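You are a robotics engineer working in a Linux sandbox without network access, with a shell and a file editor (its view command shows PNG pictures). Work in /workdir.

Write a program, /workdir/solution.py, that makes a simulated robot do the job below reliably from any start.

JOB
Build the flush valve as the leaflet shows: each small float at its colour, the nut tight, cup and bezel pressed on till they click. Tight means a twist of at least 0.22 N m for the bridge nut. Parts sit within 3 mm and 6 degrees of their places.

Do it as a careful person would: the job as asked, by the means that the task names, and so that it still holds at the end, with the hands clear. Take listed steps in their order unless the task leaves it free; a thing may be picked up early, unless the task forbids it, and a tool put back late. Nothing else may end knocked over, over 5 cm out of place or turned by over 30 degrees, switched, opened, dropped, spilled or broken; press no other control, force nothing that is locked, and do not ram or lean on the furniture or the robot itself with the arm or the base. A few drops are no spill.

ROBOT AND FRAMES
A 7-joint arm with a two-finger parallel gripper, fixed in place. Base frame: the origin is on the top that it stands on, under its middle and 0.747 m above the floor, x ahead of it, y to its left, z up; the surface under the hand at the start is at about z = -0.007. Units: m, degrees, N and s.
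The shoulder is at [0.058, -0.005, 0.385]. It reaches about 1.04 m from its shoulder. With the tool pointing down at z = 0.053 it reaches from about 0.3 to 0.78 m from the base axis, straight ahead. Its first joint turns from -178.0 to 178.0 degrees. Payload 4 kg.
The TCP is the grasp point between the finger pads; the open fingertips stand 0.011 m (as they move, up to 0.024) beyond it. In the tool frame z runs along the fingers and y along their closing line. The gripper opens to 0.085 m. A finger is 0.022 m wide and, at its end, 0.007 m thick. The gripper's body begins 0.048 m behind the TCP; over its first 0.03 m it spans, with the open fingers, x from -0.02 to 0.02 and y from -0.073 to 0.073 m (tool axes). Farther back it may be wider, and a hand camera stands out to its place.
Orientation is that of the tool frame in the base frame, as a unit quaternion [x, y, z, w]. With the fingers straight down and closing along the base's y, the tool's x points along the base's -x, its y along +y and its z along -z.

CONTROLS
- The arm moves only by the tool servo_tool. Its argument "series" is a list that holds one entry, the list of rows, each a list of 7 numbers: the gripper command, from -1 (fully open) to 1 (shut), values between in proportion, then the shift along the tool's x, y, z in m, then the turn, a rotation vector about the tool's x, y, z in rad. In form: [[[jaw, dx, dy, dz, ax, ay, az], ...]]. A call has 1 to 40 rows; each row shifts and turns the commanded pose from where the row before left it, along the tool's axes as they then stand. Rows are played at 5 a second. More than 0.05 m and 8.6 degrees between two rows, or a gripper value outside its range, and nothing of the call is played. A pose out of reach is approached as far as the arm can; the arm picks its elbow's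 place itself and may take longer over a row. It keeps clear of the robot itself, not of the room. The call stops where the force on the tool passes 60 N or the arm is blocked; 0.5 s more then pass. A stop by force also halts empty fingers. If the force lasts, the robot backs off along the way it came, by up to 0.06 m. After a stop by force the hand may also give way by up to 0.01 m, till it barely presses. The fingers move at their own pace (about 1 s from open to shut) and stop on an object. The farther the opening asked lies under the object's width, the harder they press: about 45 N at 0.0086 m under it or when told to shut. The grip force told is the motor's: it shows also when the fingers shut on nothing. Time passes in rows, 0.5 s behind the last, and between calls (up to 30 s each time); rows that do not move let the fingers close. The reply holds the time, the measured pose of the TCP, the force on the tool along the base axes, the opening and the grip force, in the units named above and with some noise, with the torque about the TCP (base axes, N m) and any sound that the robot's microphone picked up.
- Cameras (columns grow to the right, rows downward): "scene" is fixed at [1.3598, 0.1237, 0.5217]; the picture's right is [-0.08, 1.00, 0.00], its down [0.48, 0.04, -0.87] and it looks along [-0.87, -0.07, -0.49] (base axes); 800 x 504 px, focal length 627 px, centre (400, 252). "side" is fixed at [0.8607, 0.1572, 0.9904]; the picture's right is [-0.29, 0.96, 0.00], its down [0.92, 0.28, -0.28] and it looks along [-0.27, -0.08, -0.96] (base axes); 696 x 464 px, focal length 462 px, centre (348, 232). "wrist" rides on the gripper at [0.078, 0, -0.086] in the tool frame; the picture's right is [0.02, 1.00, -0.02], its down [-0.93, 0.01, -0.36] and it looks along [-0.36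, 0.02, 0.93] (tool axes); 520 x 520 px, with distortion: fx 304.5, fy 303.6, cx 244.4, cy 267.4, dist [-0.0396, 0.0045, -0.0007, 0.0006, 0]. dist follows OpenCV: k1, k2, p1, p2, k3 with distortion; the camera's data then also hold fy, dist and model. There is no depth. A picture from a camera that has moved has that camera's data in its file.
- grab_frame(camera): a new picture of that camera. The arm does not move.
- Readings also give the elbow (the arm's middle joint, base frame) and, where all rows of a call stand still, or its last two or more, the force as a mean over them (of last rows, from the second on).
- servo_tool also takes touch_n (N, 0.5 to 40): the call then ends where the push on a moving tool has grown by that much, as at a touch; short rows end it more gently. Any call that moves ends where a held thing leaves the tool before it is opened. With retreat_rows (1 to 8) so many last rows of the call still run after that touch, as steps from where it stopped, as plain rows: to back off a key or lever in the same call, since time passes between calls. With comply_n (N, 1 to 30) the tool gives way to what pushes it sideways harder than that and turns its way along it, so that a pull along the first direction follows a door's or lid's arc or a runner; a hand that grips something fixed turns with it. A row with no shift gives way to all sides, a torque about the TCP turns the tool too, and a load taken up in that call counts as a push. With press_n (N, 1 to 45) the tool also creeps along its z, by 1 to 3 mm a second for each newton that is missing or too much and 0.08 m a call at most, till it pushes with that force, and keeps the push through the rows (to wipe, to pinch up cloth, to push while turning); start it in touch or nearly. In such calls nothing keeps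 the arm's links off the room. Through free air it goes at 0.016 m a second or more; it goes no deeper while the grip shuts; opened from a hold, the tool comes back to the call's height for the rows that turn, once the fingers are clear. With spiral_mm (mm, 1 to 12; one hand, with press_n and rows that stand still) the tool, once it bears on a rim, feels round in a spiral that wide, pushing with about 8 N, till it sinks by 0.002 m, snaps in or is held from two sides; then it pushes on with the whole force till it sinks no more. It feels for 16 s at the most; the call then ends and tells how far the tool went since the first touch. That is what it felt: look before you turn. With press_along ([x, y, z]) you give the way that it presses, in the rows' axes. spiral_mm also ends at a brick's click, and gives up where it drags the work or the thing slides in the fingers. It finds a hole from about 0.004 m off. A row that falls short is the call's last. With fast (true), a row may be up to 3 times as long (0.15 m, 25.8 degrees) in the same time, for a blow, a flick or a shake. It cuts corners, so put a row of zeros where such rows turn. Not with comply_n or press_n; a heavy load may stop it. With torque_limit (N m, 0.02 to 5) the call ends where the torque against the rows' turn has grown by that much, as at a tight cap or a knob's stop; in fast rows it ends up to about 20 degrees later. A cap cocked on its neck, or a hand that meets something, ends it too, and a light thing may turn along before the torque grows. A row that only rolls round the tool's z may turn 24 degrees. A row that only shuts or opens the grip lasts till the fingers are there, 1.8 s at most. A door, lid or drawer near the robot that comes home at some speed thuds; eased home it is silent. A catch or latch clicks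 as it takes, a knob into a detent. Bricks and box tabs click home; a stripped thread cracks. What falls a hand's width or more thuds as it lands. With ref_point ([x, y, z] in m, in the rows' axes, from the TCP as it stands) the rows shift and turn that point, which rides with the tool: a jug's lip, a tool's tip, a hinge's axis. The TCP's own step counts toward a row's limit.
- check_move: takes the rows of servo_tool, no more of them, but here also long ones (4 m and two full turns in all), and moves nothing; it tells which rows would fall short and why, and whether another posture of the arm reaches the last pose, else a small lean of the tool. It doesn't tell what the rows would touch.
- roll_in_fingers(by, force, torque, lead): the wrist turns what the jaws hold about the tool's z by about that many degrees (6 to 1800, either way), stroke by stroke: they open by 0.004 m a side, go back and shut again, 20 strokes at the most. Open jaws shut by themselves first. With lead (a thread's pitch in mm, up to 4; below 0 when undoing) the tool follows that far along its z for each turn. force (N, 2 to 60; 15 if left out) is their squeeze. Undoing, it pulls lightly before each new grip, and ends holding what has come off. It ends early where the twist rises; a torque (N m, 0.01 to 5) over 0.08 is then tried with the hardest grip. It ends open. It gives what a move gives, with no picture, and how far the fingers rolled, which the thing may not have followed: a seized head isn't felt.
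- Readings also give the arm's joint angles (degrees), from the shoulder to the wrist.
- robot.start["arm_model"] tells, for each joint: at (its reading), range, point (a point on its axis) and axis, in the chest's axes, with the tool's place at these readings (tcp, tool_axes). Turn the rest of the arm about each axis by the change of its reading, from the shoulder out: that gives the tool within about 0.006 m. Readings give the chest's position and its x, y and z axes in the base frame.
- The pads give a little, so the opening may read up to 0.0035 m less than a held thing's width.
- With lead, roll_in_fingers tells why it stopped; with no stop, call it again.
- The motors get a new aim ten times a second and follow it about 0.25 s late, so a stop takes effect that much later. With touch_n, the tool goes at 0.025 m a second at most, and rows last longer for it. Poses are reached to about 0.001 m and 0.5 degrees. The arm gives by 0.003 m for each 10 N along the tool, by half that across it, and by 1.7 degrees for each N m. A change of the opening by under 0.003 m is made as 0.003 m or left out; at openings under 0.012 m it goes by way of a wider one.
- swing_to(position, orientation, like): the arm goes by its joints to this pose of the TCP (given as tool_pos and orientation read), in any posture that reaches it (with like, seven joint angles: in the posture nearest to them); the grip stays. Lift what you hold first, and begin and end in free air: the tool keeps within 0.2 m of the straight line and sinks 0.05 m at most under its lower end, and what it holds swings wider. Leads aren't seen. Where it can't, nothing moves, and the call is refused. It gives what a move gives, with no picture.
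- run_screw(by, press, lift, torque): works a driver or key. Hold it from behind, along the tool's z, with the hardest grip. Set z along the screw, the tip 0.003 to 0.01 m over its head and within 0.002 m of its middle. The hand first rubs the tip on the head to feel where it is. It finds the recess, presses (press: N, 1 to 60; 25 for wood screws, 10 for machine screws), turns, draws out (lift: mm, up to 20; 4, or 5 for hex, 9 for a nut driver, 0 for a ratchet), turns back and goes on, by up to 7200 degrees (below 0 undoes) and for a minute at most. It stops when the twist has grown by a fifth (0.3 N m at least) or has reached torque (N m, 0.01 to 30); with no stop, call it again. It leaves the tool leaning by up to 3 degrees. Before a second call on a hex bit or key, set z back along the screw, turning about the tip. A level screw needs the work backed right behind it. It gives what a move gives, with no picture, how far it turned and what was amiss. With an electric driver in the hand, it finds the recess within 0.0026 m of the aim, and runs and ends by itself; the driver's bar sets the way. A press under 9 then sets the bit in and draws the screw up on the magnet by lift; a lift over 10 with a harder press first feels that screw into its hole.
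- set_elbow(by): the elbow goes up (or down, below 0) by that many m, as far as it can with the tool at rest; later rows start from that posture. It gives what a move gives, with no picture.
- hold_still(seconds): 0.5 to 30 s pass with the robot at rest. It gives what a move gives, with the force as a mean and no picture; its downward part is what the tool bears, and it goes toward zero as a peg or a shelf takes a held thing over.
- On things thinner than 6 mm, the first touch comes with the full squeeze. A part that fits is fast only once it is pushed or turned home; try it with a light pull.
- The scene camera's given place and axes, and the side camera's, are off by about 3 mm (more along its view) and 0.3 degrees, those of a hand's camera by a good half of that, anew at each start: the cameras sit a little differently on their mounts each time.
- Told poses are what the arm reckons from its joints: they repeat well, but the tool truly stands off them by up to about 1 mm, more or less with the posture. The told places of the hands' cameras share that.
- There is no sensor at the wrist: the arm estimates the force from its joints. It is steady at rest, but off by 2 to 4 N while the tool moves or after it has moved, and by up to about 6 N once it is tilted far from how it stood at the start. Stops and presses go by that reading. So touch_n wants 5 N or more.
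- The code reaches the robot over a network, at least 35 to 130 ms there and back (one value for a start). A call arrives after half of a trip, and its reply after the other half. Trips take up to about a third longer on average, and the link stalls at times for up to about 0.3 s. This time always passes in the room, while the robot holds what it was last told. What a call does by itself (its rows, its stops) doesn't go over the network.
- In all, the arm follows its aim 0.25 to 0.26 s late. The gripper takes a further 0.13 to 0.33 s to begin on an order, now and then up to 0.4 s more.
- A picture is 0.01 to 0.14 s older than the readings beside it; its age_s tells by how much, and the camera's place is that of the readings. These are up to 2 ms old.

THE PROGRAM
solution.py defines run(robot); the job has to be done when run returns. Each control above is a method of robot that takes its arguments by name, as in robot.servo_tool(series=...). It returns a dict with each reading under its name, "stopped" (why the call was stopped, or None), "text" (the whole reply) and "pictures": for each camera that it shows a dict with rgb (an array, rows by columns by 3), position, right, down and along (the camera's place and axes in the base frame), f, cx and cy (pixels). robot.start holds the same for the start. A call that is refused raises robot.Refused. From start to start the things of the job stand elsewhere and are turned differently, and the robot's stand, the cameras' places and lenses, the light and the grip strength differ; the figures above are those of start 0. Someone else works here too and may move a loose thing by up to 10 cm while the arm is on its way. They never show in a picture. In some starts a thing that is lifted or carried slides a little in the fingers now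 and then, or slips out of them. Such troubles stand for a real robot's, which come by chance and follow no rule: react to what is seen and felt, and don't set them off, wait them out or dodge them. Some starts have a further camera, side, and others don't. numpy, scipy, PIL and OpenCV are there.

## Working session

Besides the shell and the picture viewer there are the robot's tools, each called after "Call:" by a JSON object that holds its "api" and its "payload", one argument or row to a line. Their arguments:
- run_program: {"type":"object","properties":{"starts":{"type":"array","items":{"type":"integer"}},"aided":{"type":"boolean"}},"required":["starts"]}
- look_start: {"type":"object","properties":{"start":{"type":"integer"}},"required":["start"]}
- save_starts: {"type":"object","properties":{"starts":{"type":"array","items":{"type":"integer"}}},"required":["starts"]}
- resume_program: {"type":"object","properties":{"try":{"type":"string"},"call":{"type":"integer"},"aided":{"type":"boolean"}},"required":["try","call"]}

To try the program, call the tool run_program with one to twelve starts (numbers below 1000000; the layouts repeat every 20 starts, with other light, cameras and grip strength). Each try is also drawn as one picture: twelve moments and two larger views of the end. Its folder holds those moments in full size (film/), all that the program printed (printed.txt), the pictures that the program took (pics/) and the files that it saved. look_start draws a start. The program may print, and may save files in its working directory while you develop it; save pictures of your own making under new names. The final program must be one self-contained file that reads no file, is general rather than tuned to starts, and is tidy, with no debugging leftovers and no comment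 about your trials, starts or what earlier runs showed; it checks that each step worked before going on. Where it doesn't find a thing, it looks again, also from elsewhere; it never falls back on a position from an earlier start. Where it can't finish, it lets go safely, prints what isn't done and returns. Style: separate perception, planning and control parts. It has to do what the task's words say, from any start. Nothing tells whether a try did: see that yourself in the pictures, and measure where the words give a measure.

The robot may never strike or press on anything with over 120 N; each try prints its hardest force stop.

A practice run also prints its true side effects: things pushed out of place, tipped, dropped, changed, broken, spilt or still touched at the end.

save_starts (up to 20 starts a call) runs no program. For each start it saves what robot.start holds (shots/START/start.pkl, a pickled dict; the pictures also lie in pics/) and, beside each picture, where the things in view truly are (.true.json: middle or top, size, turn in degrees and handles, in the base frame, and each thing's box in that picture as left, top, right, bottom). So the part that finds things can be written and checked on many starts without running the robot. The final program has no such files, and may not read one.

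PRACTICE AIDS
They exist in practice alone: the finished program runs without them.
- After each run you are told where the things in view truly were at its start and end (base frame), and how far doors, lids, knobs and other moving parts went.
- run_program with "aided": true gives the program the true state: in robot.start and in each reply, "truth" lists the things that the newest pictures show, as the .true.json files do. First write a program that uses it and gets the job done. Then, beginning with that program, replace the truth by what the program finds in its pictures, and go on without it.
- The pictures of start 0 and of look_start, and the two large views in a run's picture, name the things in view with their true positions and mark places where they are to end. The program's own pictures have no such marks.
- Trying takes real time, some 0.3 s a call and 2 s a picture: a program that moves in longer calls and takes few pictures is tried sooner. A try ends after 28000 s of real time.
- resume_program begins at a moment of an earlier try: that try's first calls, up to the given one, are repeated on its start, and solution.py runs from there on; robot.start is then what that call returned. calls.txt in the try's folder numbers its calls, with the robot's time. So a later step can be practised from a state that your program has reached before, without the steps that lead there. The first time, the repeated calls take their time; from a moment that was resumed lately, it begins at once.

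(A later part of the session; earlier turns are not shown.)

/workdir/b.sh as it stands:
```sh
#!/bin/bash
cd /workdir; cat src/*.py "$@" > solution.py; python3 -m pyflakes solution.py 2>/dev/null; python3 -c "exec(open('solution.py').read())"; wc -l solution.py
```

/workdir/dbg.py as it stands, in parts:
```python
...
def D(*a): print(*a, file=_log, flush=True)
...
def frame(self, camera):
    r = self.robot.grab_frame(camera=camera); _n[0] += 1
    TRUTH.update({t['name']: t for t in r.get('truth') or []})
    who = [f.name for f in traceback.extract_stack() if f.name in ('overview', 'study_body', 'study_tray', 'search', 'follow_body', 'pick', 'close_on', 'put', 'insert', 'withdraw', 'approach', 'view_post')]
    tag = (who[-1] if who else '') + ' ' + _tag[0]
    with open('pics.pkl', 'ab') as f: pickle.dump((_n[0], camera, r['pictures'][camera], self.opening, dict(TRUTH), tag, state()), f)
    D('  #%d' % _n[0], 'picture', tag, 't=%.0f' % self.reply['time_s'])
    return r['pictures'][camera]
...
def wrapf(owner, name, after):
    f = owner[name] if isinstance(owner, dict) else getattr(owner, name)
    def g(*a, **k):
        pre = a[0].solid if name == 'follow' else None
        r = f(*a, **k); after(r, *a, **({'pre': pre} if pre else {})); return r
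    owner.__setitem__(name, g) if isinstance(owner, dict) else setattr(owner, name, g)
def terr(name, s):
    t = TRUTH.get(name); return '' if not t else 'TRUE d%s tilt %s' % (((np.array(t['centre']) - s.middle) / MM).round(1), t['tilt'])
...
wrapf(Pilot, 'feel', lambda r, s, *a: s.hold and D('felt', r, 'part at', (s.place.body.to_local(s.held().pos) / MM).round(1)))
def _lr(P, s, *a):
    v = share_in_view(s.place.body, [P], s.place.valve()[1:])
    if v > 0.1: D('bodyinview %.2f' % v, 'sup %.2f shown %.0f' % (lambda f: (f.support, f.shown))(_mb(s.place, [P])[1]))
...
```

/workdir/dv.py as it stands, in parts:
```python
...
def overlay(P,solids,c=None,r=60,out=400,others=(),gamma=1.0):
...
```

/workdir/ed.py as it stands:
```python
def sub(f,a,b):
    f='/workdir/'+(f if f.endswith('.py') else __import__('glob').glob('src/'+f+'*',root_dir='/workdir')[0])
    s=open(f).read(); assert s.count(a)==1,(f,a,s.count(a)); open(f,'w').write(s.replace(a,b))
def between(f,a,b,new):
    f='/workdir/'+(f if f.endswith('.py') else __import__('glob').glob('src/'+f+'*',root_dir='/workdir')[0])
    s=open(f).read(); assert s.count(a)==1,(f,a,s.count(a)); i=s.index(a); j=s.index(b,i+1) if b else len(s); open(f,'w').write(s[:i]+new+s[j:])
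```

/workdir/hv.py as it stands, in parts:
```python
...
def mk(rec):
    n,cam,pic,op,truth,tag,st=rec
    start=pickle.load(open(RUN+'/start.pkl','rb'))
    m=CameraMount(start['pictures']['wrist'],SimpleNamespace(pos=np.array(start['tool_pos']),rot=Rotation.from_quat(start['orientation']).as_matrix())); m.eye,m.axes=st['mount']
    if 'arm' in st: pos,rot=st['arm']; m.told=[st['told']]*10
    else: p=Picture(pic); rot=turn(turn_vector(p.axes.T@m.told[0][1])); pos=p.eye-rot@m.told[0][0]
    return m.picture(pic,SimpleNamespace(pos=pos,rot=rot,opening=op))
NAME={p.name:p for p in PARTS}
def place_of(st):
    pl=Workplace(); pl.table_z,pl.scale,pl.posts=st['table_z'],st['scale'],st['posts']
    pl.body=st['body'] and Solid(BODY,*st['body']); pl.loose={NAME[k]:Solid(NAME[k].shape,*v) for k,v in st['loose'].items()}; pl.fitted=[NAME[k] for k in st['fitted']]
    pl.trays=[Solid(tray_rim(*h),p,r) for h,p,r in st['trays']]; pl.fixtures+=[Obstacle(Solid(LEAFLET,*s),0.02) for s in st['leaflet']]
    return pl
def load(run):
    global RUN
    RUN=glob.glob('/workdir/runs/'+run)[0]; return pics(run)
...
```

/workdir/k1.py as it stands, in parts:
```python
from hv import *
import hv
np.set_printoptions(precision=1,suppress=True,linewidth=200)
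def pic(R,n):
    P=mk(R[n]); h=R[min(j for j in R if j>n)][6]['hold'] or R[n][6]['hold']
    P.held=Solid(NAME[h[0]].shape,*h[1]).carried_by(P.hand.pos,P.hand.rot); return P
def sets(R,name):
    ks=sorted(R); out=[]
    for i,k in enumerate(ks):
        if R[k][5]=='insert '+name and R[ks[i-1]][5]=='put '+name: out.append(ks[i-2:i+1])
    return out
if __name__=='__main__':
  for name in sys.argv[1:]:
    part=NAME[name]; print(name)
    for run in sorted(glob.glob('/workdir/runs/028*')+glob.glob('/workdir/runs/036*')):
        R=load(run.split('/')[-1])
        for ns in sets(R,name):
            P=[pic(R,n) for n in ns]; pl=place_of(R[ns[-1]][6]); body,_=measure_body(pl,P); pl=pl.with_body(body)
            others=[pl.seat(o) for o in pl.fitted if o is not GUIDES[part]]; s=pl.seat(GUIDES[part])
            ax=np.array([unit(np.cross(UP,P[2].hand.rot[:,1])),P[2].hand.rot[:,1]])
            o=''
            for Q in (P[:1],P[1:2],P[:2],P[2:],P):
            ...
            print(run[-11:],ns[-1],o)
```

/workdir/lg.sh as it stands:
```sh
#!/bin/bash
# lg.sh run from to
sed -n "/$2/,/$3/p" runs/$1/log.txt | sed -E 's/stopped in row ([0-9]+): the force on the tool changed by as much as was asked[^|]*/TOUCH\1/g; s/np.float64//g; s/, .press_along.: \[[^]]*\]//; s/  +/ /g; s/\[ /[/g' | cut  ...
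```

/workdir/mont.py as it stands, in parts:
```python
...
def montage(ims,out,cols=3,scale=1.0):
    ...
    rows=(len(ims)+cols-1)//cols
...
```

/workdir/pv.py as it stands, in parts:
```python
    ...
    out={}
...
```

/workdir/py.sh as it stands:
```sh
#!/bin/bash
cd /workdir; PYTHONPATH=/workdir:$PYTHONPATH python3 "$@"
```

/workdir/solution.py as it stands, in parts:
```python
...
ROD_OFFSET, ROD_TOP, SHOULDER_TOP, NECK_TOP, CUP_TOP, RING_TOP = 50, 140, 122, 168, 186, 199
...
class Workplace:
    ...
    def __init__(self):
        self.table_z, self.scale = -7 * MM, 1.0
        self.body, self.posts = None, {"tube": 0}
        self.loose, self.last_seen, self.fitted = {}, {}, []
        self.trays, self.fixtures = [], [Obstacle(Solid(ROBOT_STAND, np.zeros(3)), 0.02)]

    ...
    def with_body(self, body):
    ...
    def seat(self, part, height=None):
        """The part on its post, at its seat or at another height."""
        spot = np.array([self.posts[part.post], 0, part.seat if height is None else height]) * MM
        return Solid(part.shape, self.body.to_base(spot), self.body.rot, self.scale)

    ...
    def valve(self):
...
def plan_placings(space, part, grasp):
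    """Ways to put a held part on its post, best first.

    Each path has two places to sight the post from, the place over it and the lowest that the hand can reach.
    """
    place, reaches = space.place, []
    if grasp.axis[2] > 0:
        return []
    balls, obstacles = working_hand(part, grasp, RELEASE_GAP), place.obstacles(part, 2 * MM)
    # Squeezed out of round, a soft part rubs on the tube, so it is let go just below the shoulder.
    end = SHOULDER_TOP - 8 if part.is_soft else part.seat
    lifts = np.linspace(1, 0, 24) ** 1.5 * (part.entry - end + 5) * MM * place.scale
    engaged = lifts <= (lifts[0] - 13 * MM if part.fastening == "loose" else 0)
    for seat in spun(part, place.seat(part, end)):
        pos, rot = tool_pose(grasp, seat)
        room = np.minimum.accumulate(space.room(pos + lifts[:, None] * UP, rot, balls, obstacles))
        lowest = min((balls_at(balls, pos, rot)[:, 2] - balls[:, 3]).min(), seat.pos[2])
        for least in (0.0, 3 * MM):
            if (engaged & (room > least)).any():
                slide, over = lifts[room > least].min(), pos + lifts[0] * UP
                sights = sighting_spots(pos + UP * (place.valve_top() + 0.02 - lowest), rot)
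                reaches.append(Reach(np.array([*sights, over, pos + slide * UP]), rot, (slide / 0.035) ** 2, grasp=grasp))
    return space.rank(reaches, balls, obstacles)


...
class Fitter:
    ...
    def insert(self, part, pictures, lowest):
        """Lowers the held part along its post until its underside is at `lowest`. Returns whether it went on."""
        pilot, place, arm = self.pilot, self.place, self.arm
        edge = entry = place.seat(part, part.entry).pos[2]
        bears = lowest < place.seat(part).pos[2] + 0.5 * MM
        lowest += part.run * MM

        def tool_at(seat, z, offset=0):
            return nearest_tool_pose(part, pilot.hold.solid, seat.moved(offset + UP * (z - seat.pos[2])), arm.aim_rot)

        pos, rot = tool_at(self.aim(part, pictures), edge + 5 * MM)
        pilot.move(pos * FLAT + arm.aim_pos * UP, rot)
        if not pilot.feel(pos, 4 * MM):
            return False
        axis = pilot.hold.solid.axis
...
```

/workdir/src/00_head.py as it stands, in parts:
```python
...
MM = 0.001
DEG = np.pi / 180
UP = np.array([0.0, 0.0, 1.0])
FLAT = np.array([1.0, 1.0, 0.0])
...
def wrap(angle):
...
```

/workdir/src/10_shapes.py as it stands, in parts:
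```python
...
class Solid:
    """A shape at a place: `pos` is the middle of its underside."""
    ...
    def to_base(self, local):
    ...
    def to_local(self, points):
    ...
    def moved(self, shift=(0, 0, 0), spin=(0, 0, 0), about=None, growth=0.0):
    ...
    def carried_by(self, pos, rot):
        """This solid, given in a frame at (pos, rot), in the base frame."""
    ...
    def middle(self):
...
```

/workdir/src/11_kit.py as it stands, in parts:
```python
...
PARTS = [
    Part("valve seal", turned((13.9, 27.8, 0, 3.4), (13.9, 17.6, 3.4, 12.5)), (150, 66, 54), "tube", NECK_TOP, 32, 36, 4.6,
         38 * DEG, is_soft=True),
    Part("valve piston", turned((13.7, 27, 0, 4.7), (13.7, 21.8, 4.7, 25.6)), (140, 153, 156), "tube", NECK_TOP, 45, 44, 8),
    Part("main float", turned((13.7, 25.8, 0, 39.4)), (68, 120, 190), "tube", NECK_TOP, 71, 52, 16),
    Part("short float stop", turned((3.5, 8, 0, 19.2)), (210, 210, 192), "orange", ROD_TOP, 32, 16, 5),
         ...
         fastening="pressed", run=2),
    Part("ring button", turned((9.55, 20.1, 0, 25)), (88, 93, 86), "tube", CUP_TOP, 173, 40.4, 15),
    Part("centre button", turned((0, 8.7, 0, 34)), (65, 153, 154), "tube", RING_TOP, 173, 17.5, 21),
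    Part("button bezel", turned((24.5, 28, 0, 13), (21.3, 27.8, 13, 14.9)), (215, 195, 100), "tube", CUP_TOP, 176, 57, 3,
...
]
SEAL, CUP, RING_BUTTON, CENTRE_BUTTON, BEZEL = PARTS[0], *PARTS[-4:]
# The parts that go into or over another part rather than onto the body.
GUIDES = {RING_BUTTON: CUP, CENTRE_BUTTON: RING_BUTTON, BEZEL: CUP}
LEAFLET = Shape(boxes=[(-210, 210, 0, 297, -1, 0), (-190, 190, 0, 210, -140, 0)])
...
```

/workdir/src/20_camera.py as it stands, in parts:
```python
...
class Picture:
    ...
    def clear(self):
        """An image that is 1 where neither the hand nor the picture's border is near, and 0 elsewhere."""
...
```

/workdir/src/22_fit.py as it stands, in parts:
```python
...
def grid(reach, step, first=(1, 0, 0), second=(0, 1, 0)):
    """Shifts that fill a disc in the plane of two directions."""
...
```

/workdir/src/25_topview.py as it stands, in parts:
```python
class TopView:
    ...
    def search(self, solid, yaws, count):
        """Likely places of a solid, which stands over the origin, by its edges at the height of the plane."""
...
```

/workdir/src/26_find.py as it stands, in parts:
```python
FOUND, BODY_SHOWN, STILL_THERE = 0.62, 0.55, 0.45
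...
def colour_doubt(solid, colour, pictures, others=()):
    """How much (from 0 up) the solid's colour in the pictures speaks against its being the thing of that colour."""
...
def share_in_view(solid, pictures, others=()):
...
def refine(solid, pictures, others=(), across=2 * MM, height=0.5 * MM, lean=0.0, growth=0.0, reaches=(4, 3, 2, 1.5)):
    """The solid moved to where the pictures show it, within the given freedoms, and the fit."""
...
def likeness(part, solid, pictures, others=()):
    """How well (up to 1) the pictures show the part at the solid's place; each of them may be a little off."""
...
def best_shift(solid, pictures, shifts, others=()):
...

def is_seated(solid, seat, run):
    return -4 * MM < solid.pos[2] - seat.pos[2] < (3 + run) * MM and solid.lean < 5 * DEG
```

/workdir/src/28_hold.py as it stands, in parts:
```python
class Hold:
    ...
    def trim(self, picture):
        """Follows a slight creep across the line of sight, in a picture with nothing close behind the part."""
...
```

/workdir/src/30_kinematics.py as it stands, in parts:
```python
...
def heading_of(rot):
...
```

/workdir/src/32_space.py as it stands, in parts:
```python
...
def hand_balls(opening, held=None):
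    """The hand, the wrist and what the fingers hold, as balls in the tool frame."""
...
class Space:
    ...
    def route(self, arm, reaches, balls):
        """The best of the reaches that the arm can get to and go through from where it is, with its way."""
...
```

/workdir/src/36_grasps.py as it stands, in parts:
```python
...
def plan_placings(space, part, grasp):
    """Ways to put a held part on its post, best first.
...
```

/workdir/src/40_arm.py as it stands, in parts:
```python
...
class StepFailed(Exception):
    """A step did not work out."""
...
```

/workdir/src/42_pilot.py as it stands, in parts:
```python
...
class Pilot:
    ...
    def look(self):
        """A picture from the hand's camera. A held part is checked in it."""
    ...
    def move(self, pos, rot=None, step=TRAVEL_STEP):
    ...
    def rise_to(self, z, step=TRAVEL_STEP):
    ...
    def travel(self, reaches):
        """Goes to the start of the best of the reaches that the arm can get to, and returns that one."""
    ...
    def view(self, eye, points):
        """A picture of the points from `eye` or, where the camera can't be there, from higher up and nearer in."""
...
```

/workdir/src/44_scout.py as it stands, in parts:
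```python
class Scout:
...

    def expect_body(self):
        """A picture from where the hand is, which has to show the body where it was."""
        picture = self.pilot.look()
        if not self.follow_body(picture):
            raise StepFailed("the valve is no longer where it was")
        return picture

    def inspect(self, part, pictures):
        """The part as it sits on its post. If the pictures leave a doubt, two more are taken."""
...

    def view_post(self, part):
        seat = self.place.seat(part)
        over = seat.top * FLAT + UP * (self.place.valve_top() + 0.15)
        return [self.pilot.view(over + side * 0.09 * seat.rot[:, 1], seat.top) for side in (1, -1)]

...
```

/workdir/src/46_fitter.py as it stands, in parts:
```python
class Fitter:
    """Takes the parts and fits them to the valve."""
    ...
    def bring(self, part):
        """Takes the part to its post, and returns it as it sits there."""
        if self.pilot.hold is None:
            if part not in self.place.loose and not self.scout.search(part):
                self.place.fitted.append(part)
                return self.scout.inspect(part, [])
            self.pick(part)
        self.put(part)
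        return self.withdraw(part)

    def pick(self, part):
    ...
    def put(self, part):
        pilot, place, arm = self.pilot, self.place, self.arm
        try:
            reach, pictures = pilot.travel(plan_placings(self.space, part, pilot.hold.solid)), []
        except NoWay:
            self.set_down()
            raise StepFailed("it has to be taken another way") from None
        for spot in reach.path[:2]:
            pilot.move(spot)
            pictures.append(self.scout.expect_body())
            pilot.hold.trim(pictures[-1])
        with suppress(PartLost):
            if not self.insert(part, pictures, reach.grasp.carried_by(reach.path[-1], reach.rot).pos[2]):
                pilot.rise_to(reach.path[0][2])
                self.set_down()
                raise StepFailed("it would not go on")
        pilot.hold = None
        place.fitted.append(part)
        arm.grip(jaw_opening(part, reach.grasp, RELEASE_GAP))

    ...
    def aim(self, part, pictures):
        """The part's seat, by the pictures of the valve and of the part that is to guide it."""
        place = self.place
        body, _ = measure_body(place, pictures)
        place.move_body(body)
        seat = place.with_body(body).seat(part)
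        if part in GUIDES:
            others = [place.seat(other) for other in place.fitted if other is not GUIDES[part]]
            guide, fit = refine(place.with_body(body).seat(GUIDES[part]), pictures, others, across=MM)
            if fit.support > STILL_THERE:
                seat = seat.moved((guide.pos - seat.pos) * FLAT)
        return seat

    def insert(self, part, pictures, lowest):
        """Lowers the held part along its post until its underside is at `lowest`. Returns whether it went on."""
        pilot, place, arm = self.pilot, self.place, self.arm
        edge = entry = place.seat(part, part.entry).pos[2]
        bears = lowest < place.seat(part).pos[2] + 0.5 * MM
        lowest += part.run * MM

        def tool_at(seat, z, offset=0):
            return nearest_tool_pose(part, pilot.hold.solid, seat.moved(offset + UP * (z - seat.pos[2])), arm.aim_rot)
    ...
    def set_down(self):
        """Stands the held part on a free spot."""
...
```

```bash
cd /workdir && cat > /tmp/e.py <<'EOF'
from ed import *
sub('11','''SEAL, CUP, RING_BUTTON, CENTRE_BUTTON, BEZEL = PARTS[0], *PARTS[-4:]
# The parts that go into or over another part rather than onto the body.
GUIDES = {RING_BUTTON: CUP, CENTRE_BUTTON: RING_BUTTON, BEZEL: CUP}''','''CUP, RING_BUTTON, CENTRE_BUTTON, BEZEL = PARTS[-4:]
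# The parts that are aimed by the topmost fitted part, since that hides much of the body.
GUIDES = {RING_BUTTON: CUP, CENTRE_BUTTON: RING_BUTTON, BEZEL: CENTRE_BUTTON}''')
sub('11','CUP_TOP, 173, 40.4, 15)','CUP_TOP, 172, 40.4, 15)')
sub('11','RING_TOP, 173, 17.5, 21)','RING_TOP, 171.5, 17.5, 21)')
sub('14','''        self.loose, self.last_seen, self.fitted = {}, {}, []
''','''        self.loose, self.last_seen, self.fitted, self.off_centre = {}, {}, [], {}
''')
sub('14','''        return Solid(part.shape, self.body.to_base(spot), self.body.rot, self.scale)''','''        return Solid(part.shape, self.body.to_base(spot + self.off_centre.get(part, 0)), self.body.rot, self.scale)''')
sub('26','''def is_seated(''','''def measure_fitted(part, pictures, place):
    """The level shift from a fitted part's seat to where the pictures show it; zero if they don't."""
    seat, others = place.seat(part), [place.seat(other) for other in place.fitted if other is not part]
    solid = best_shift(seat, pictures, grid(3 * MM, 0.3 * MM), others)
    solid, fit = refine(solid, pictures, others, MM, MM, reaches=(2, 1.5, 1.5))
    return (solid.pos - seat.pos) * FLAT * (fit.support > STILL_THERE)


def is_seated(''')
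between('46','        if part in GUIDES:','    def insert(','''        return seat.moved(measure_fitted(GUIDES[part], pictures, place.with_body(body))) if part in GUIDES else seat

''')
sub('46','''                return self.scout.inspect(part, [])
            self.pick(part)''','''                return self.scout.inspect(part, [])
            if part is BEZEL:
                self.scout.study_buttons()
            self.pick(part)''')
sub('44','''    def view_post(''','''    def study_buttons(self):
        """Measures how far the centre button stands off the cup's middle. The cup's rim shows only from straight above."""
        place, top = self.place, self.place.seat(CENTRE_BUTTON).top
        pictures = [self.expect_body(self.pilot.view(top + 0.16 * UP, top))]
        place.off_centre.clear()
        shift = measure_fitted(CENTRE_BUTTON, pictures, place) - measure_fitted(CUP, pictures, place)
        place.off_centre[CENTRE_BUTTON] = place.body.to_local(place.body.pos + shift)

    def view_post(''')
sub('44','''    def expect_body(self):
        """A picture from where the hand is, which has to show the body where it was."""
        picture = self.pilot.look()
''','''    def expect_body(self, picture):
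        """Passes on a picture that has to show the body where it was."""
''')
sub('46','pictures.append(self.scout.expect_body())','pictures.append(self.scout.expect_body(pilot.look()))')
sub('46','        self.scout.expect_body()\n','        self.scout.expect_body(self.pilot.look())\n')
sub('dbg.py',"'approach', 'view_post')","'approach', 'view_post', 'study_buttons')")
sub('dbg.py',"def _lr(","wrapf(G, 'measure_fitted', lambda r, part, P, pl: D('fitted', part.name, len(P), r / MM, terr(part.name, pl.seat(part))))\ndef _lr(")
EOF
./py.sh /tmp/e.py; ./b.sh dbg.py; cat rs.py src/34_views.py; for r in runs/028* runs/036*; do echo $r $(grep -B6 "===== button bezel" $r/log.txt | grep -oE "#[0-9]+" | tail -1) $(grep -B6 "===== ring button" $r/log.txt | grep -oE "#[0-9]+" | tail -1); done
```

```text
2159 solution.py
# rs.py RUN N [nparts] [extra code file]: builds a resuming solution.py from the state at the first picture at/after call N
import sys,base64,zlib,pickle,os
from pv import pics
run,n=sys.argv[1],int(sys.argv[2]); R=pics(run); st=R[min([k for k in R if k>=n] or [max(R)])][6]
start=pickle.load(open(f'runs/{run}/start.pkl','rb')); base={k:start[k] for k in ('arm_model','chest position','chest axes')}
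open('/tmp/res.py','w').write(f'''
import base64
_st, _base = pickle.loads(base64.b64decode({base64.b64encode(pickle.dumps((st,base)))!r}))
NAME = {{p.name: p for p in PARTS}}
def before(f): pass
def after(f): pass
def run(robot):
    r = robot.hold_still(seconds=0.5); robot.start.update(r); robot.start.update(_base); robot.start['pictures'] = robot.grab_frame(camera='wrist')['pictures']
    pilot = Pilot(robot); scout = Scout(pilot); fitter = Fitter(pilot, scout); pl, st = pilot.place, _st
    pilot.arm.jaw = float(np.clip(1 - 2 * (pilot.arm.opening - 0.007 * (pilot.arm.squeeze > 10)) / FULL_OPENING, -1, 1))
    pl.table_z, pl.scale, pl.posts = st['table_z'], st['scale'], st['posts']; pilot.mount.eye, pilot.mount.axes = st['mount']
    pl.body = Solid(BODY, *st['body']); pl.loose = {{NAME[k]: Solid(NAME[k].shape, *v) for k, v in st['loose'].items()}}; pl.fitted = [NAME[k] for k in st['fitted']]
    pl.trays = [Solid(tray_rim(*h), p, r) for h, p, r in st['trays']]; pl.fixtures += [Obstacle(Solid(LEAFLET, *s), 0.02) for s in st['leaflet']]
    todo = [p for p in PARTS if p not in pl.fitted][:{sys.argv[3]}]
    todo = before(fitter) or todo
    for p in todo: fitter.fit(p); print('fitted', p.name, _n[0])
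    after(fitter)
'''+(open(sys.argv[4]).read() if len(sys.argv)>4 else ''))
os.system('./b.sh dbg.py /tmp/res.py')


HEADINGS = np.arange(0, 360, 15) * DEG


def plan_views(space, mount, eye, points):
    """Ways to hold the camera at `eye` so that it shows the points, best first."""
    fingers, reaches = Shape(boxes=finger_boxes(FULL_OPENING)), []
    aim, best_ray = unit(np.mean(points, 0) - eye), unit(mount.axes[2] - 0.2 * mount.axes[1])
    for heading in HEADINGS:
        for tilt in np.arange(-20, 71, 10) * DEG:
            rot = tool_frame(heading, tilt)
            pos, off_axis = eye - rot @ mount.eye, np.arccos(min(aim @ rot @ best_ray, 1))
            if off_axis < 25 * DEG:
                missed = 1 - mount.would_show(points, Solid(fingers, pos, rot)).mean()
                reaches.append(Reach(pos[None], rot, 10 * missed + 2 * off_axis))
    return space.rank(reaches, hand_balls(FULL_OPENING) + (0, 0, 0, 0.01), space.place.obstacles())
runs/028_start36 #426 #363
runs/028_start38 #435 #374
runs/028_start39 #460 #397
runs/028_start40 #429 #366
runs/036_start57 #445 #355
runs/036_start61 #422 #357
runs/036_start62 #427 #365
runs/036_start63 #434 #370
runs/036_start64 #421 #358
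runs/036_start65 #452 #389
```

```bash
cd /workdir && cat > xbez.py <<'EOF'
_put = Fitter.put; _done = []
def put(self, part):
    pilot = self.pilot
    while len(_done) < 6:
        _done.append(1); want = len(_done) * 60 * DEG
        reaches = [r for r in plan_placings(self.space, part, pilot.hold.solid) if abs(wrap(heading_of(r.rot) - want)) < 25 * DEG]
        if not reaches or not self.space.route(self.arm, reaches, hand_balls(self.arm.opening, pilot.hold.solid)): continue
        reach, pictures = pilot.travel(reaches), []
        for spot in reach.path[:2]:
            pilot.move(spot); pictures.append(self.scout.expect_body(pilot.look())); pilot.hold.trim(pictures[-1])
        n = _c[0]; ok = self.insert(part, pictures, reach.grasp.carried_by(reach.path[-1], reach.rot).pos[2] + 2 * MM)
        print('heading %.0f' % (want / DEG), ok, 'probes', _c[0] - n, _n[0]); pilot.rise_to(reach.path[0][2], 0.008)
        if not ok: self.set_down(); raise StepFailed('no')
    _put(self, part)
Fitter.put = put; _c = [0]
wrapf(Pilot, 'settle', lambda *a: _c.__setitem__(0, _c[0] + 1))
EOF
./py.sh rs.py 036_start61 425 1 xbez.py
```

```text
2192 solution.py
```

Call:
{"api": "resume_program", "payload": {
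  "try": "036_start61",
  "call": 422,
  "aided": true
}}

```text
start 61: the program ran to its end; ended at 1058 s after 137 calls; force stops 0; side effects: none; picture: runs/037_start61/film.png
truly, at the start (base frame, m): flush valve body middle [0.519, -0.114, 0.077], turned -86.0 degrees; valve seal middle [0.841, -0.283, 0.009], turned 129.0 degrees; valve piston middle [0.754, -0.216, 0.015], turned -155.0 degrees; main float middle [0.344, 0.15, 0.022], turned 180.0 degrees; long float stop middle [0.513, 0.128, 0.024], turned 69.0 degrees; half flush float middle [0.683, -0.377, 0.016], turned 127.0 degrees; short float stop middle [0.693, -0.218, 0.012], turned -29.0 degrees; full flush float middle [0.611, -0.321, 0.016], turned 121.0 degrees; valve bridge middle [0.292, 0.029, 0.007], turned -56.0 degrees; ring button middle [0.445, 0.057, 0.015], turned 107.0 degrees; centre button middle [0.685, -0.269, 0.019], turned -165.0 degrees; bridge nut middle [0.367, 0.064, 0.009], turned -109.0 degrees; button cup middle [0.755, -0.353, 0.017], turned -2.0 degrees; button bezel middle [0.419, 0.208, 0.01], turned -131.0 degrees; button tray middle [0.383, 0.109, 0.005], turned 121.0 degrees
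truly, at the end (base frame, m): flush valve body middle [0.519, -0.114, 0.077], turned -87.0 degrees; valve seal middle [0.519, -0.115, 0.034], turned -180.0 degrees; valve piston middle [0.52, -0.114, 0.053], turned 116.0 degrees; main float middle [0.518, -0.113, 0.083], turned 138.0 degrees; long float stop middle [0.516, -0.067, 0.05], turned -61.0 degrees; half flush float middle [0.517, -0.068, 0.084], turned 70.0 degrees; short float stop middle [0.521, -0.16, 0.038], turned 76.0 degrees; full flush float middle [0.521, -0.16, 0.06], turned -146.0 degrees; valve bridge middle [0.519, -0.115, 0.116], turned -87.0 degrees; ring button middle [0.519, -0.113, 0.171], turned 111.0 degrees; centre button middle [0.519, -0.114, 0.174], turned -103.0 degrees; bridge nut middle [0.519, -0.114, 0.127], turned -151.0 degrees; button cup middle [0.519, -0.114, 0.158], turned 62.0 degrees; button bezel middle [0.519, -0.114, 0.168], turned -143.0 degrees; flush valve leaflet middle [0.372, -0.338, 0.131], turned 122.0 degrees; button tray middle [0.383, 0.109, 0.005], turned 121.0 degrees
heading 60 True probes 1 25
heading 120 True probes 1 40
heading 180 True probes 1 57
heading 240 True probes 1 73
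heading 300 True probes 1 85
heading 360 True probes 1 101
fitted button bezel 135
```

```bash
cd /workdir && ./lg.sh 037_start61 "=====" NOTHING 120 | grep -E "^fitted|^felt|^body 1" | head -24; ./py.sh rs.py 036_start62 430 1 xbez.py
```

```text
body 1 [0.31 -0.44 -0.04] [0.38 0.01 0. 0. ] sup 0.87
fitted centre button 1 [-0.34 -0.19 -0. ] TRUE d[-0. 0.1 -0.1] tilt 0
fitted button cup 1 [-0.32 -0.18 0. ] TRUE d[-0. 0.1 0.1] tilt 0
body 1 [-0.09 0.04 0.01] [-0.18 -0. 0. -0. ] sup 0.80
body 1 [-0.41 -0.33 -0.07] [0.15 -0. 0. 0. ] sup 0.87
fitted centre button 2 [-0.16 0.13 -0. ] TRUE d[0.4 0.4 -0.1] tilt 0
felt True part at [-0.5 -0.6 191.8]
fitted centre button 3 [-0.03 0.24 -0. ] TRUE d[0.4 0.4 0. ] tilt 0
felt True part at [0. 0.3 183.6]
felt True part at [0.1 0.3 181. ]
body 1 [0.36 -0.08 -0.05] [-0.06 -0. -0.01 -0. ] sup 0.83
body 1 [-0.27 0.08 -0.04] [-0.07 0. -0. -0. ] sup 0.92
fitted centre button 2 [0.12 0.08 -0. ] TRUE d[0.4 0.4 -0. ] tilt 0
felt True part at [1. -0.4 192.5]
fitted centre button 3 [0.14 0.15 -0. ] TRUE d[0.4 0.4 0. ] tilt 0
felt True part at [0.1 -0.1 183.7]
felt True part at [0.1 0. 181.7]
body 1 [0.38 0.34 0.01] [-0.93 0. -0.01 -0. ] sup 0.82
body 1 [0.47 0.28 -0.07] [0.01 0. -0.01 0. ] sup 0.81
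fitted centre button 2 [0.02 0.1 -0. ] TRUE d[-0.2 0.1 0. ] tilt 0
felt True part at [0.3 -0.2 191.1]
fitted centre button 3 [1.52 0.33 -0. ] TRUE d[1.3 0.4 -0.1] tilt 0
felt True part at [0.4 -1.5 182.7]
felt True part at [0.3 -1.3 180.5]
2192 solution.py
```

Call:
{"api": "resume_program", "payload": {
  "try": "036_start62",
  "call": 427,
  "aided": true
}}

```text
start 62: the program ran to its end; ended at 1126 s after 142 calls; force stops 0; side effects: none; picture: runs/038_start62/film.png
truly, at the start (base frame, m): flush valve body middle [0.524, 0.109, 0.086], turned 11.0 degrees; valve seal middle [0.815, -0.041, 0.009], turned 149.0 degrees; valve piston middle [0.742, 0.0, 0.016], turned -156.0 degrees; main float middle [0.765, -0.102, 0.023], turned -89.0 degrees; long float stop middle [0.713, -0.089, 0.026], turned -81.0 degrees; half flush float middle [0.654, -0.146, 0.017], turned -52.0 degrees; short float stop middle [0.656, -0.032, 0.013], turned 159.0 degrees; full flush float middle [0.713, -0.16, 0.017], turned 150.0 degrees; valve bridge middle [0.286, 0.228, 0.007], turned -51.0 degrees; ring button middle [0.435, 0.237, 0.016], turned -131.0 degrees; centre button middle [0.463, 0.292, 0.02], turned 100.0 degrees; bridge nut middle [0.362, 0.221, 0.01], turned 12.0 degrees; button cup middle [0.312, 0.303, 0.018], turned 137.0 degrees; button bezel middle [0.404, 0.356, 0.01], turned 4.0 degrees; flush valve leaflet middle [0.325, -0.126, 0.131], turned 140.0 degrees; float tray middle [0.73, -0.085, 0.004], turned 149.0 degrees
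truly, at the end (base frame, m): flush valve body middle [0.524, 0.109, 0.086], turned 11.0 degrees; valve seal middle [0.524, 0.109, 0.038], turned 69.0 degrees; valve piston middle [0.524, 0.109, 0.059], turned 124.0 degrees; main float middle [0.524, 0.109, 0.093], turned -93.0 degrees; long float stop middle [0.473, 0.098, 0.055], turned -92.0 degrees; half flush float middle [0.473, 0.098, 0.094], turned -87.0 degrees; short float stop middle [0.575, 0.12, 0.042], turned -173.0 degrees; full flush float middle [0.576, 0.12, 0.067], turned 153.0 degrees; valve bridge middle [0.524, 0.109, 0.13], turned -168.0 degrees; ring button middle [0.525, 0.11, 0.191], turned -60.0 degrees; centre button middle [0.524, 0.109, 0.195], turned -8.0 degrees; bridge nut middle [0.524, 0.109, 0.142], turned 144.0 degrees; button cup middle [0.524, 0.109, 0.177], turned 72.0 degrees; button bezel middle [0.524, 0.109, 0.188], turned -78.0 degrees; flush valve leaflet middle [0.325, -0.126, 0.131], turned 140.0 degrees; button tray middle [0.366, 0.275, 0.004], turned 134.0 degrees
heading 60 True probes 1 26
heading 120 True probes 1 40
heading 180 True probes 1 56
heading 240 True probes 1 71
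heading 300 True probes 1 84
heading 360 True probes 2 103
fitted button bezel 140
```

```bash
cd /workdir && python3 - <<'EOF'
import re,glob,numpy as np
for r in sorted(glob.glob('runs/028*')+glob.glob('runs/03[678]*')):
    part='';n=''
    for l in open(r+'/log.txt'):
        if l.startswith('====='): part=l[6:-8]
        m=re.search(r'#(\d+) picture',l)
        if m: n=m[1]
        if l.startswith('body 3'):
            v=np.array(re.findall(r'-?\d+\.\d*',l),float)
            if np.hypot(*v[:2])>0.5: print(r[5:],n,part,re.sub(' +',' ',l.strip()))
EOF
```

```text
028_start39 479 button bezel body 3 [1.7 0.25 0.09] [-0.06 0. -0.01 -0. ] sup 0.69
036_start62 446 button bezel body 3 [0.5 0.13 0.11] [-0.01 0. 0. 0. ] sup 0.76
037_start61 50 button beze body 3 [-1.5 -0.25 -0.03] [ 0.13 0. 0.01 -0. ] sup 0.71
038_start62 35 button beze body 3 [-0.51 0.28 0.02] [-0.18 -0.01 0. -0. ] sup 0.83
038_start62 49 button beze body 3 [-0.21 -0.72 0.02] [ 0.3 0. -0.01 -0. ] sup 0.76
```

```bash
cd /workdir && ./lg.sh 036_start65 "===== bridge nut" "#304 " 130 | grep -vE "^body|picture|^parts"; echo; ./lg.sh 036_start61 "#526 " "#545 " 150 | grep -vE "servo"; echo; ./lg.sh 036_start63 "===== short" "#134 " 150 | grep -v servo
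```

```text
===== bridge nut cpu 69
 #272 servo p [431.5 26.6 105.3] e [-0.2 0. -0.7] F [-0.8 1.6 0.2] Mz 0.15 w 85.2/0 
travel n=129 cost 5.6 tilt 0 gap 6 q [-10. 42. -20. 121. 36. 23. -83.]
 #273 servo p [431.5 26.6 105.3] e [-0.2 0. -0.7] F [-0.9 1.6 0.1] Mz 0.15 w 49.2/0 
 #275 servo p [431.8 26.5 41.2] e [0.1 -0.1 -0.9] F [-0.3 1. 0.5] Mz 0.25 w 49.2/0 
 #277 servo p [432.7 25.9 41.2] e [0.3 -0.1 -0.9] F [0.1 0.5 0.5] Mz 0.24 w 49.2/0 
 #278 servo touch_n=9 p [433.5 25.8 24.3] e [1.1 -0.2 -0.9] F [-2. 0.5 0.4] Mz 0.11 w 49.2/0 
 #279 servo p [433.5 25.8 24.3] e [1.1 -0.2 -0.9] F [-2. 0.5 0.6] Mz 0.11 w 36.4/39 
 #281 servo p [432.5 26.2 104.2] e [0.1 0.2 -1. ] F [0.3 -0.3 0.8] Mz -0.08 w 36.4/39 
hold True sup 0.84/0.87 TRUE d[-0.1 -0.6 -0.2] tilt 0
FAILED there is no room for the hand
 #283 servo p [403. 54.8 104.9] e [0.5 -0.5 -1.2] F [-0.9 0.3 0.2] Mz 0.13 w 36.4/39 
travel n=87 cost 0.9 tilt 0 gap 0 q [3. 38. -8. 126. 19. 17. -118.]
 #284 servo p [402.8 54.9 44.3] e [0. 0. 0.] F [-1. 0.4 1.7] Mz 0.14 w 36.4/39 
 #285 servo touch_n=7 p [403.2 55.4 24.3] e [0.7 0.1 1.2] F [-0.3 1.1 1.4] Mz 0.21 w 36.4/39 
felt True part at [209.7 -133.8 3.5]
 #286 servo p [403.2 55.4 24.3] e [0.7 0.1 1.2] F [-0.2 1.2 1. ] Mz 0.22 w 49.2/0 
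 #287 servo p [403. 55.7 106.3] e [0.5 0.4 0.2] F [-1. -0.1 -1.8] Mz 0.06 w 49.2/0 
FAILED it has to be taken another way
 #288 servo p [389.8 31.3 208.2] e [-0.3 0.6 0.3] F [-1.5 0.1 -1.8] Mz -0.07 w 49.2/0 
travel n=92 cost 0.9 tilt 0 gap 0 q [-42. 43. -71. 123. 53. 55. 29.]
 #289 servo p [389.7 31.3 208.2] e [-0.4 0.6 0.3] F [-1.6 1. -1.2] Mz -0.11 w 85.2/0 
 #291 servo p [416.7 82.5 207.5] e [0.4 1. -0.4] F [-0.7 -1.1 1.2] Mz -0.05 w 85.2/0 
travel n=93 cost 1.3 tilt 0 gap 0 q [-4. 27. -22. 118. 16. 39. -119.]
 #293 servo p [403.3 57. 106.3] e [-0. 0.7 -0.3] F [0.3 0. 0.4] Mz 0.22 w 85.2/0 
travel n=312 cost 5.3 tilt 0 gap 6 q [-13. 43. -31. 125. 53. 26. -61.]
 #294 servo p [404. 56.9 106.7] e [0.7 0.6 0.1] F [0.5 0.7 1.1] Mz 0.15 w 49.2/0 
 #296 servo p [403. 56.7 42.8] e [-0.3 0.4 0.1] F [0.4 0.3 -0.7] Mz 0.1 w 49.2/0 
 #298 servo p [403.3 56.6 43.1] e [0.2 0.5 0.4] F [0.4 0.4 -0.8] Mz 0.11 w 49.2/0 
 #299 servo touch_n=9 p [403. 56.5 25.4] e [-0.1 0.4 -0.1] F [-1.6 -0.4 1.5] Mz 0.16 w 49.2/0 
 #300 servo p [403.6 56.6 25.7] e [0.5 0.5 0.2] F [0. -0.3 1.3] Mz 0.13 w 36.4/39 
 #302 servo p [403.2 56.4 105.6] e [0.1 0.3 0.1] F [0.4 -0.3 0. ] Mz -0.14 w 36.4/39 
hold True sup 0.77/0.79 TRUE d[-0. -0.5 -0.5] tilt 0
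 #304 servo p [523.6 -57.5 197.2] e [-0.9 -0.2 0.3] F [-0.1 1.2 1.5] Mz 0.08 w 36.4/38 

FAILED it would not go on
travel n=95 cost 0.4 tilt 10 gap 0 q [-24. 42. -58. 115. 38. 44. 51.]
 #529 picture search button bezel t=1003
travel n=93 cost 0.9 tilt 10 gap 0 q [40. 29. 8. 114. 10. 38. -101.]
 #531 picture search button bezel t=1009
parts seen 1 known 1 missing [] []
travel n=310 cost 4.4 tilt 30 gap 6 q [22. 48. 30. 124. 100. -53. -16.]
 #534 picture pick button bezel t=1041
parts seen 1 known 1 missing [] []
 #536 picture pick button bezel t=1043
parts seen 0 known 0 missing ['button bezel'] []
FAILED it is no longer where it was
travel n=95 cost 1.1 tilt 10 gap 0 q [47. 33. 46. 118. 134. -50. -46.]
 #539 picture search button bezel t=1047
travel n=93 cost 1.2 tilt 20 gap 0 q [28. 33. 46. 127. 116. -50. -40.]
 #541 picture search button bezel t=1050
parts seen 1 known 1 missing [] []
travel n=260 cost 4.5 tilt 30 gap 6 q [14. 48. 32. 126. 112. -56. -1.]
 #544 picture pick button bezel t=1080
parts seen 1 known 1 missing [] []

===== short float stop cpu 44
travel n=333 cost 7.5 tilt 10 gap 6 q [36. 66. -34. 62. 46. 60. -75.]
 #123 picture pick short float stop t=253
parts seen 4 known 10 missing [] []
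 #125 picture pick short float stop t=255
parts seen 3 known 10 missing [] []
FAILED it is no longer where it was
travel n=444 cost 6.5 tilt 0 gap 6 q [23. 65. -39. 66. 40. 62. -64.]
 #128 picture pick short float stop t=263
parts seen 4 known 10 missing [] []
 #130 picture pick short float stop t=266
parts seen 3 known 10 missing [] []
 #134 picture close_on short float stop t=270
```

```bash
cd /workdir && cat > k6.py <<'EOF'
from k1 import *
ims=[]
for run,ns,name in (('036_start61',[534,536,544,546],'button bezel'),('036_start63',[123,125,128,130],'short float stop')):
    R=load(run); part=NAME[name]
    for n in ns:
        P=mk(R[n]); pl=place_of(R[n][6]); s=pl.loose[part]; others=pl.valve()+[o for o in pl.loose.values() if o is not s]
        s2,f=refine(s,[P],others,height=0.2*MM); T=np.array(R[n][4][name]['centre'])
        print(n,'view %.2f'%share_in_view(s,[P],others),(s.middle-T)/MM,(s2.middle-T)/MM,'lean %.0f'%(s.lean/DEG),'sup %.2f like %.2f doubt %.2f'%(f.support,likeness(part,s2,[P],others),colour_doubt(s2,part.colour,[P],others)),T*1000)
        ims.append(overlay(P,[s2],r=90,out=380))
mont.montage(ims,'v/a.png',4,1)
EOF
./b.sh; ./py.sh k6.py
```

```text
2099 solution.py
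534 view 1.00 [-0.3  0.4  0.5] [-0.3  0.1  0.4] lean 0 sup 1.00 like 1.00 doubt 0.00 [420. 164.  10.]
536 view 1.00 [51.7 61.1  0.4] [51.7 61.1  0.4] lean 0 sup 0.00 like -0.02 doubt 0.02 [368. 103.  10.]
544 view 1.00 [-0.2 -0.3 -0.2] [-0.2 -0.5 -0.2] lean 0 sup 1.00 like 1.00 doubt 0.00 [368. 103.  10.]
546 view 1.00 [-0.2 -0.5 -0.2] [-0.1 -0.6 -0.3] lean 0 sup 0.92 like 0.91 doubt 0.00 [368. 103.  10.]
123 view 1.00 [-0.   0.5  0.4] [-0.3  0.4  0.4] lean 0 sup 0.94 like 0.93 doubt 0.00 [519. 481.  13.]
125 view 1.00 [-12.3  91.4   0.4] [-13.3  92.    0.4] lean 0 sup 0.09 like 0.08 doubt 0.01 [531. 390.  13.]
128 view 1.00 [-0.7  3.1  0.4] [-0.5  0.5  0.4] lean 0 sup 0.96 like 0.96 doubt 0.00 [531. 390.  13.]
130 view 1.00 [-0.5  0.5  0.4] [-0.4  0.5  0.4] lean 0 sup 0.80 like 0.80 doubt 0.00 [531. 390.  13.]
```

View /workdir/v/a.png

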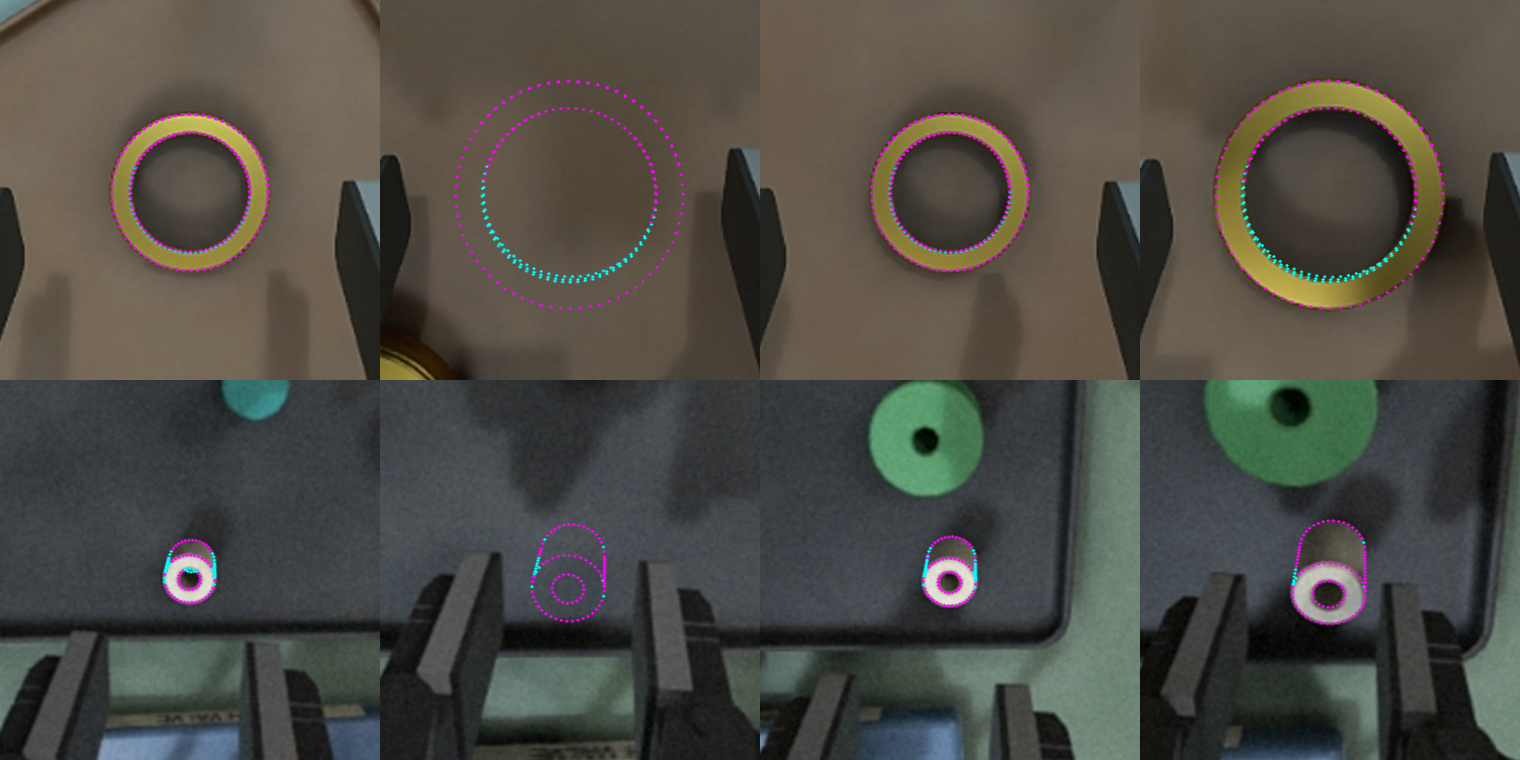

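```bash
cd /workdir && cat > /tmp/e.py <<'EOF'
from ed import *
sub('36','end = SHOULDER_TOP - 8 if part.is_soft else part.seat\n','end = SHOULDER_TOP - 8 if part.is_soft else part.seat + part.run\n')
sub('46','''        bears = lowest < place.seat(part).pos[2] + 0.5 * MM
        lowest += part.run * MM
''','''        bears = lowest < place.seat(part, part.seat + part.run + 0.5).pos[2]
''')
EOF
./py.sh /tmp/e.py; ./b.sh; cat src/12_hand.py src/24_mount.py src/25_topview.py; awk 'length>120' solution.py | wc -l; python3 -m pyflakes --version; python3 -m black --version; python3 -m pycodestyle --version
```

```text
2098 solution.py


FULL_OPENING = 85 * MM
PAD_HALF_WIDTH = 11 * MM
# The palm, the box behind it, the camera on its bracket and the wrist's sensor bar (mm, tool frame).
PALM_BOX = (-20, 20, -24, 24, -78, -48)
HAND_BOXES = [PALM_BOX, (-21, 21, -43, 43, -100, -62), (-54, -28, -26, 26, -119, -81),
              (36, 70, -10, 10, -124, -98), (62, 101, -18, 18, -116, -79), (30, 80, -48, 48, -163, -137)]


def tip_reach(opening):
    """How far the fingertips stand beyond the TCP; they swing forward on their links as they close."""
    return float(np.sqrt(57.15 ** 2 - (opening / MM / 2 - 5) ** 2) - 32.2) * MM


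def finger_boxes(opening):
    """The pads with their links, in millimetres in the tool frame."""
    half, tip = opening / MM / 2, tip_reach(opening) / MM
    boxes = []
    finger = [(11.3, half, half + 7.5, tip - 37.5, tip), (7.5, half + 6, half + 14, tip - 40, tip - 7),
              (19.5, half + 1, half + 14, tip - 60, tip - 37), (13.5, half + 12, half + 31, tip - 60, tip - 42),
              (19.5, 20, max(half + 32, 64), -90, tip - 58)]
    for width, inner, outer, back, front in finger:
        boxes += [(-width, width, inner, outer, back, front), (-width, width, -outer, -inner, back, front)]
    return boxes


def pad_outline(opening):
    """The edges of the fully opened pads as the hand's camera sees them."""
    lines = []
    for side in (-1, 1):
        face, strip_in, strip_out = (side * (opening / MM / 2 + depth) for depth in (0, 1.28, 6.34))
        lines += [((11, strip_in, -26), (11, strip_in, 6)), ((11, strip_out, -26), (11, strip_out, 6)),
                  ((11, strip_in, -26.5), (11, strip_out, -26.5)), ((10.5, face, 8.1), (10.5, strip_out, 8.1)),
                  ((-7, face, 11.3), (7, face, 11.3)), ((-11.3, face, -25), (-11.3, face, 6))]
    return Shape(lines=lines)


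def mean_pose(poses):
    spots, rots = zip(*poses)
    return np.mean(spots, 0), Rotation.from_matrix(np.array(rots)).mean().as_matrix()


class CameraMount:
    """Where the hand's camera truly sits on the tool: `eye`, and `axes` as rows.

    `told` and `seen` gather its place as the robot tells it, and as its view of the open finger pads gives it.
    """

    def __init__(self, data, arm):
        self.blank, self.told, self.seen = Picture(data), [], []
        self.tool_pose(self.blank, arm)
        self.eye, self.axes = self.told[0]

    def tool_pose(self, picture, arm):
        """Where the tool was for a picture, by the arm's reading and the camera's together."""
        self.told.append((arm.rot.T @ (picture.eye - arm.pos), picture.axes @ arm.rot))
        eye, axes = mean_pose(self.told)
        rot = picture.axes.T @ axes
        return mean_pose([(arm.pos, arm.rot), (picture.eye - rot @ eye, rot)])

    def measure_by_pads(self, data, opening):
        """Takes in a picture with the fingers fully open."""
        picture = Picture(data)
        picture.eye, picture.axes = mean_pose(self.told)
        pads = Solid(pad_outline(opening), np.zeros(3))
        sideways = grid(4 * MM, 0.4 * MM, *picture.axes[:2])
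        shifts = np.vstack([sideways + picture.axes[2] * depth for depth in np.arange(-8.4, 8.5, 0.7) * MM])
        pads = pads.moved(shifts[edge_scores(pads, picture, shifts).argmax()])
        fit = fit_edges(lambda values, _: pads.moved(values[:3], values[3:]), [3 * MM] * 3 + [0.2 * DEG] * 3,
                        [picture], reaches=(2, 1.5, 1.5))
        if fit.support > 0.75:
            pads = pads.moved(fit.values[:3], fit.values[3:])
            self.seen.append((pads.to_local(picture.eye), picture.axes @ pads.rot))
            self.eye, self.axes = mean_pose(self.seen)

    def turn_view(self, spin):
        """Allows for all things showing turned about the TCP by a small rotation vector (tool frame)."""
        self.eye, self.axes = self.eye @ turn(spin), self.axes @ turn(spin)

    def picture(self, data, arm):
        """The picture with its camera corrected, and with the hand that covers part of it."""
        picture = Picture(data)
        return self.carry(picture, Solid(Shape(boxes=finger_boxes(arm.opening) + [PALM_BOX]), *self.tool_pose(picture, arm)))

    def carry(self, picture, hand):
        picture.eye, picture.axes, picture.hand = hand.to_base(self.eye), self.axes @ hand.rot.T, hand
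        return picture

    def would_show(self, points, hand):
        """Which points a picture from that place of the hand would show clear of the fingers and of its border."""
        return self.carry(copy.copy(self.blank), hand).shows(points, border=15)


class TopView:
    """Pictures laid onto a level plane, as a map of the directions of the edges in it."""

    def __init__(self, pictures, area, z, cell):
        low, high = area
        self.z, self.cell = z, cell
        self.points = np.stack(np.meshgrid(np.arange(low[0], high[0], cell), np.arange(low[1], high[1], cell), z), -1)[:, :, 0]
        edges = count = 0
        for picture in pictures:
            pixels = picture.project(self.points)
            seen, rgb = (sample(picture.clear, pixels) > 0.9)[..., None], picture.colours(pixels)
            gx, gy = cv2.Sobel(rgb, -1, 1, 0) / 4, cv2.Sobel(rgb, -1, 0, 1) / 4
            # The doubled angle makes an edge count the same whichever side is the brighter.
            doubled = np.stack([(gx * gx - gy * gy).sum(-1), 2 * (gx * gy).sum(-1)], -1)
            power = np.linalg.norm(doubled, axis=-1, keepdims=True)
            grain = 8 * np.median(power[seen]) + 10 if seen.any() else 1
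            edges, count = edges + seen * doubled / (power + grain), count + seen
        self.edges = np.float32(edges / np.maximum(count, 1))

    def cell_of(self, point):
        return np.round((point - self.points[0, 0])[1::-1] / self.cell).astype(int)

    def match(self, points, tangents):
        """For each cell, how well an outline put there lies along the edges (up to 1)."""
        cells = np.round(points[:, :2] / self.cell).astype(int)
        reach, (tx, ty) = np.abs(cells).max(0), tangents[:, :2].T
        kernel = np.zeros((2 * reach[1] + 1, 2 * reach[0] + 1, 2), np.float32)
        np.add.at(kernel, tuple((cells + reach).T[::-1]), np.c_[ty * ty - tx * tx, -2 * tx * ty] / (tx @ tx + ty @ ty))
        return sum(cv2.filter2D(self.edges[..., k], -1, kernel[..., k], borderType=cv2.BORDER_CONSTANT) for k in (0, 1))

    def peaks(self, scores, count, apart):
        """The best cells of a stack of score maps: for each its point, its layer and its score."""
        best, layers = np.max(scores, 0), np.argmax(scores, 0)
        found = []
        for _ in range(count):
            row, column = np.unravel_index(best.argmax(), best.shape)
            found.append((self.points[row, column], layers[row, column], float(best[row, column])))
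            cv2.circle(best, (int(column), int(row)), int(apart / self.cell), -1.0, -1)
        return found

    def search(self, solid, yaws, count):
        """Likely places of a solid, which stands over the origin, by its edges at the height of the plane."""
        local, tangents, _ = solid.shape.outline(solid.to_local(100 * UP))
        points, tangents = solid.to_base(local), tangents @ solid.rot.T
        level = np.abs(points[:, 2] - self.z) < (1.5 * MM if abs(solid.axis[2]) > 0.9 else solid.radius)
        scores = [self.match(points[level] @ turn(-UP * yaw), tangents[level] @ turn(-UP * yaw)) for yaw in yaws]
        return [(solid.moved(point * FLAT, UP * yaws[layer], np.zeros(3)), score)
                for point, layer, score in self.peaks(scores, count, solid.radius)]


def around(point, reach):
    return point - reach, point + reach


def segments(ends, step):
    """Points along straight segments, with their tangents."""
    runs = [np.linspace(a, b, int(np.linalg.norm(b - a) / step)) for a, b in ends]
    return np.vstack(runs), np.vstack([np.tile(unit(run[-1] - run[0]), (len(run), 1)) for run in runs])
28
python3.13: No module named pyflakes
python3.13: No module named black
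python3.13: No module named pycodestyle
```

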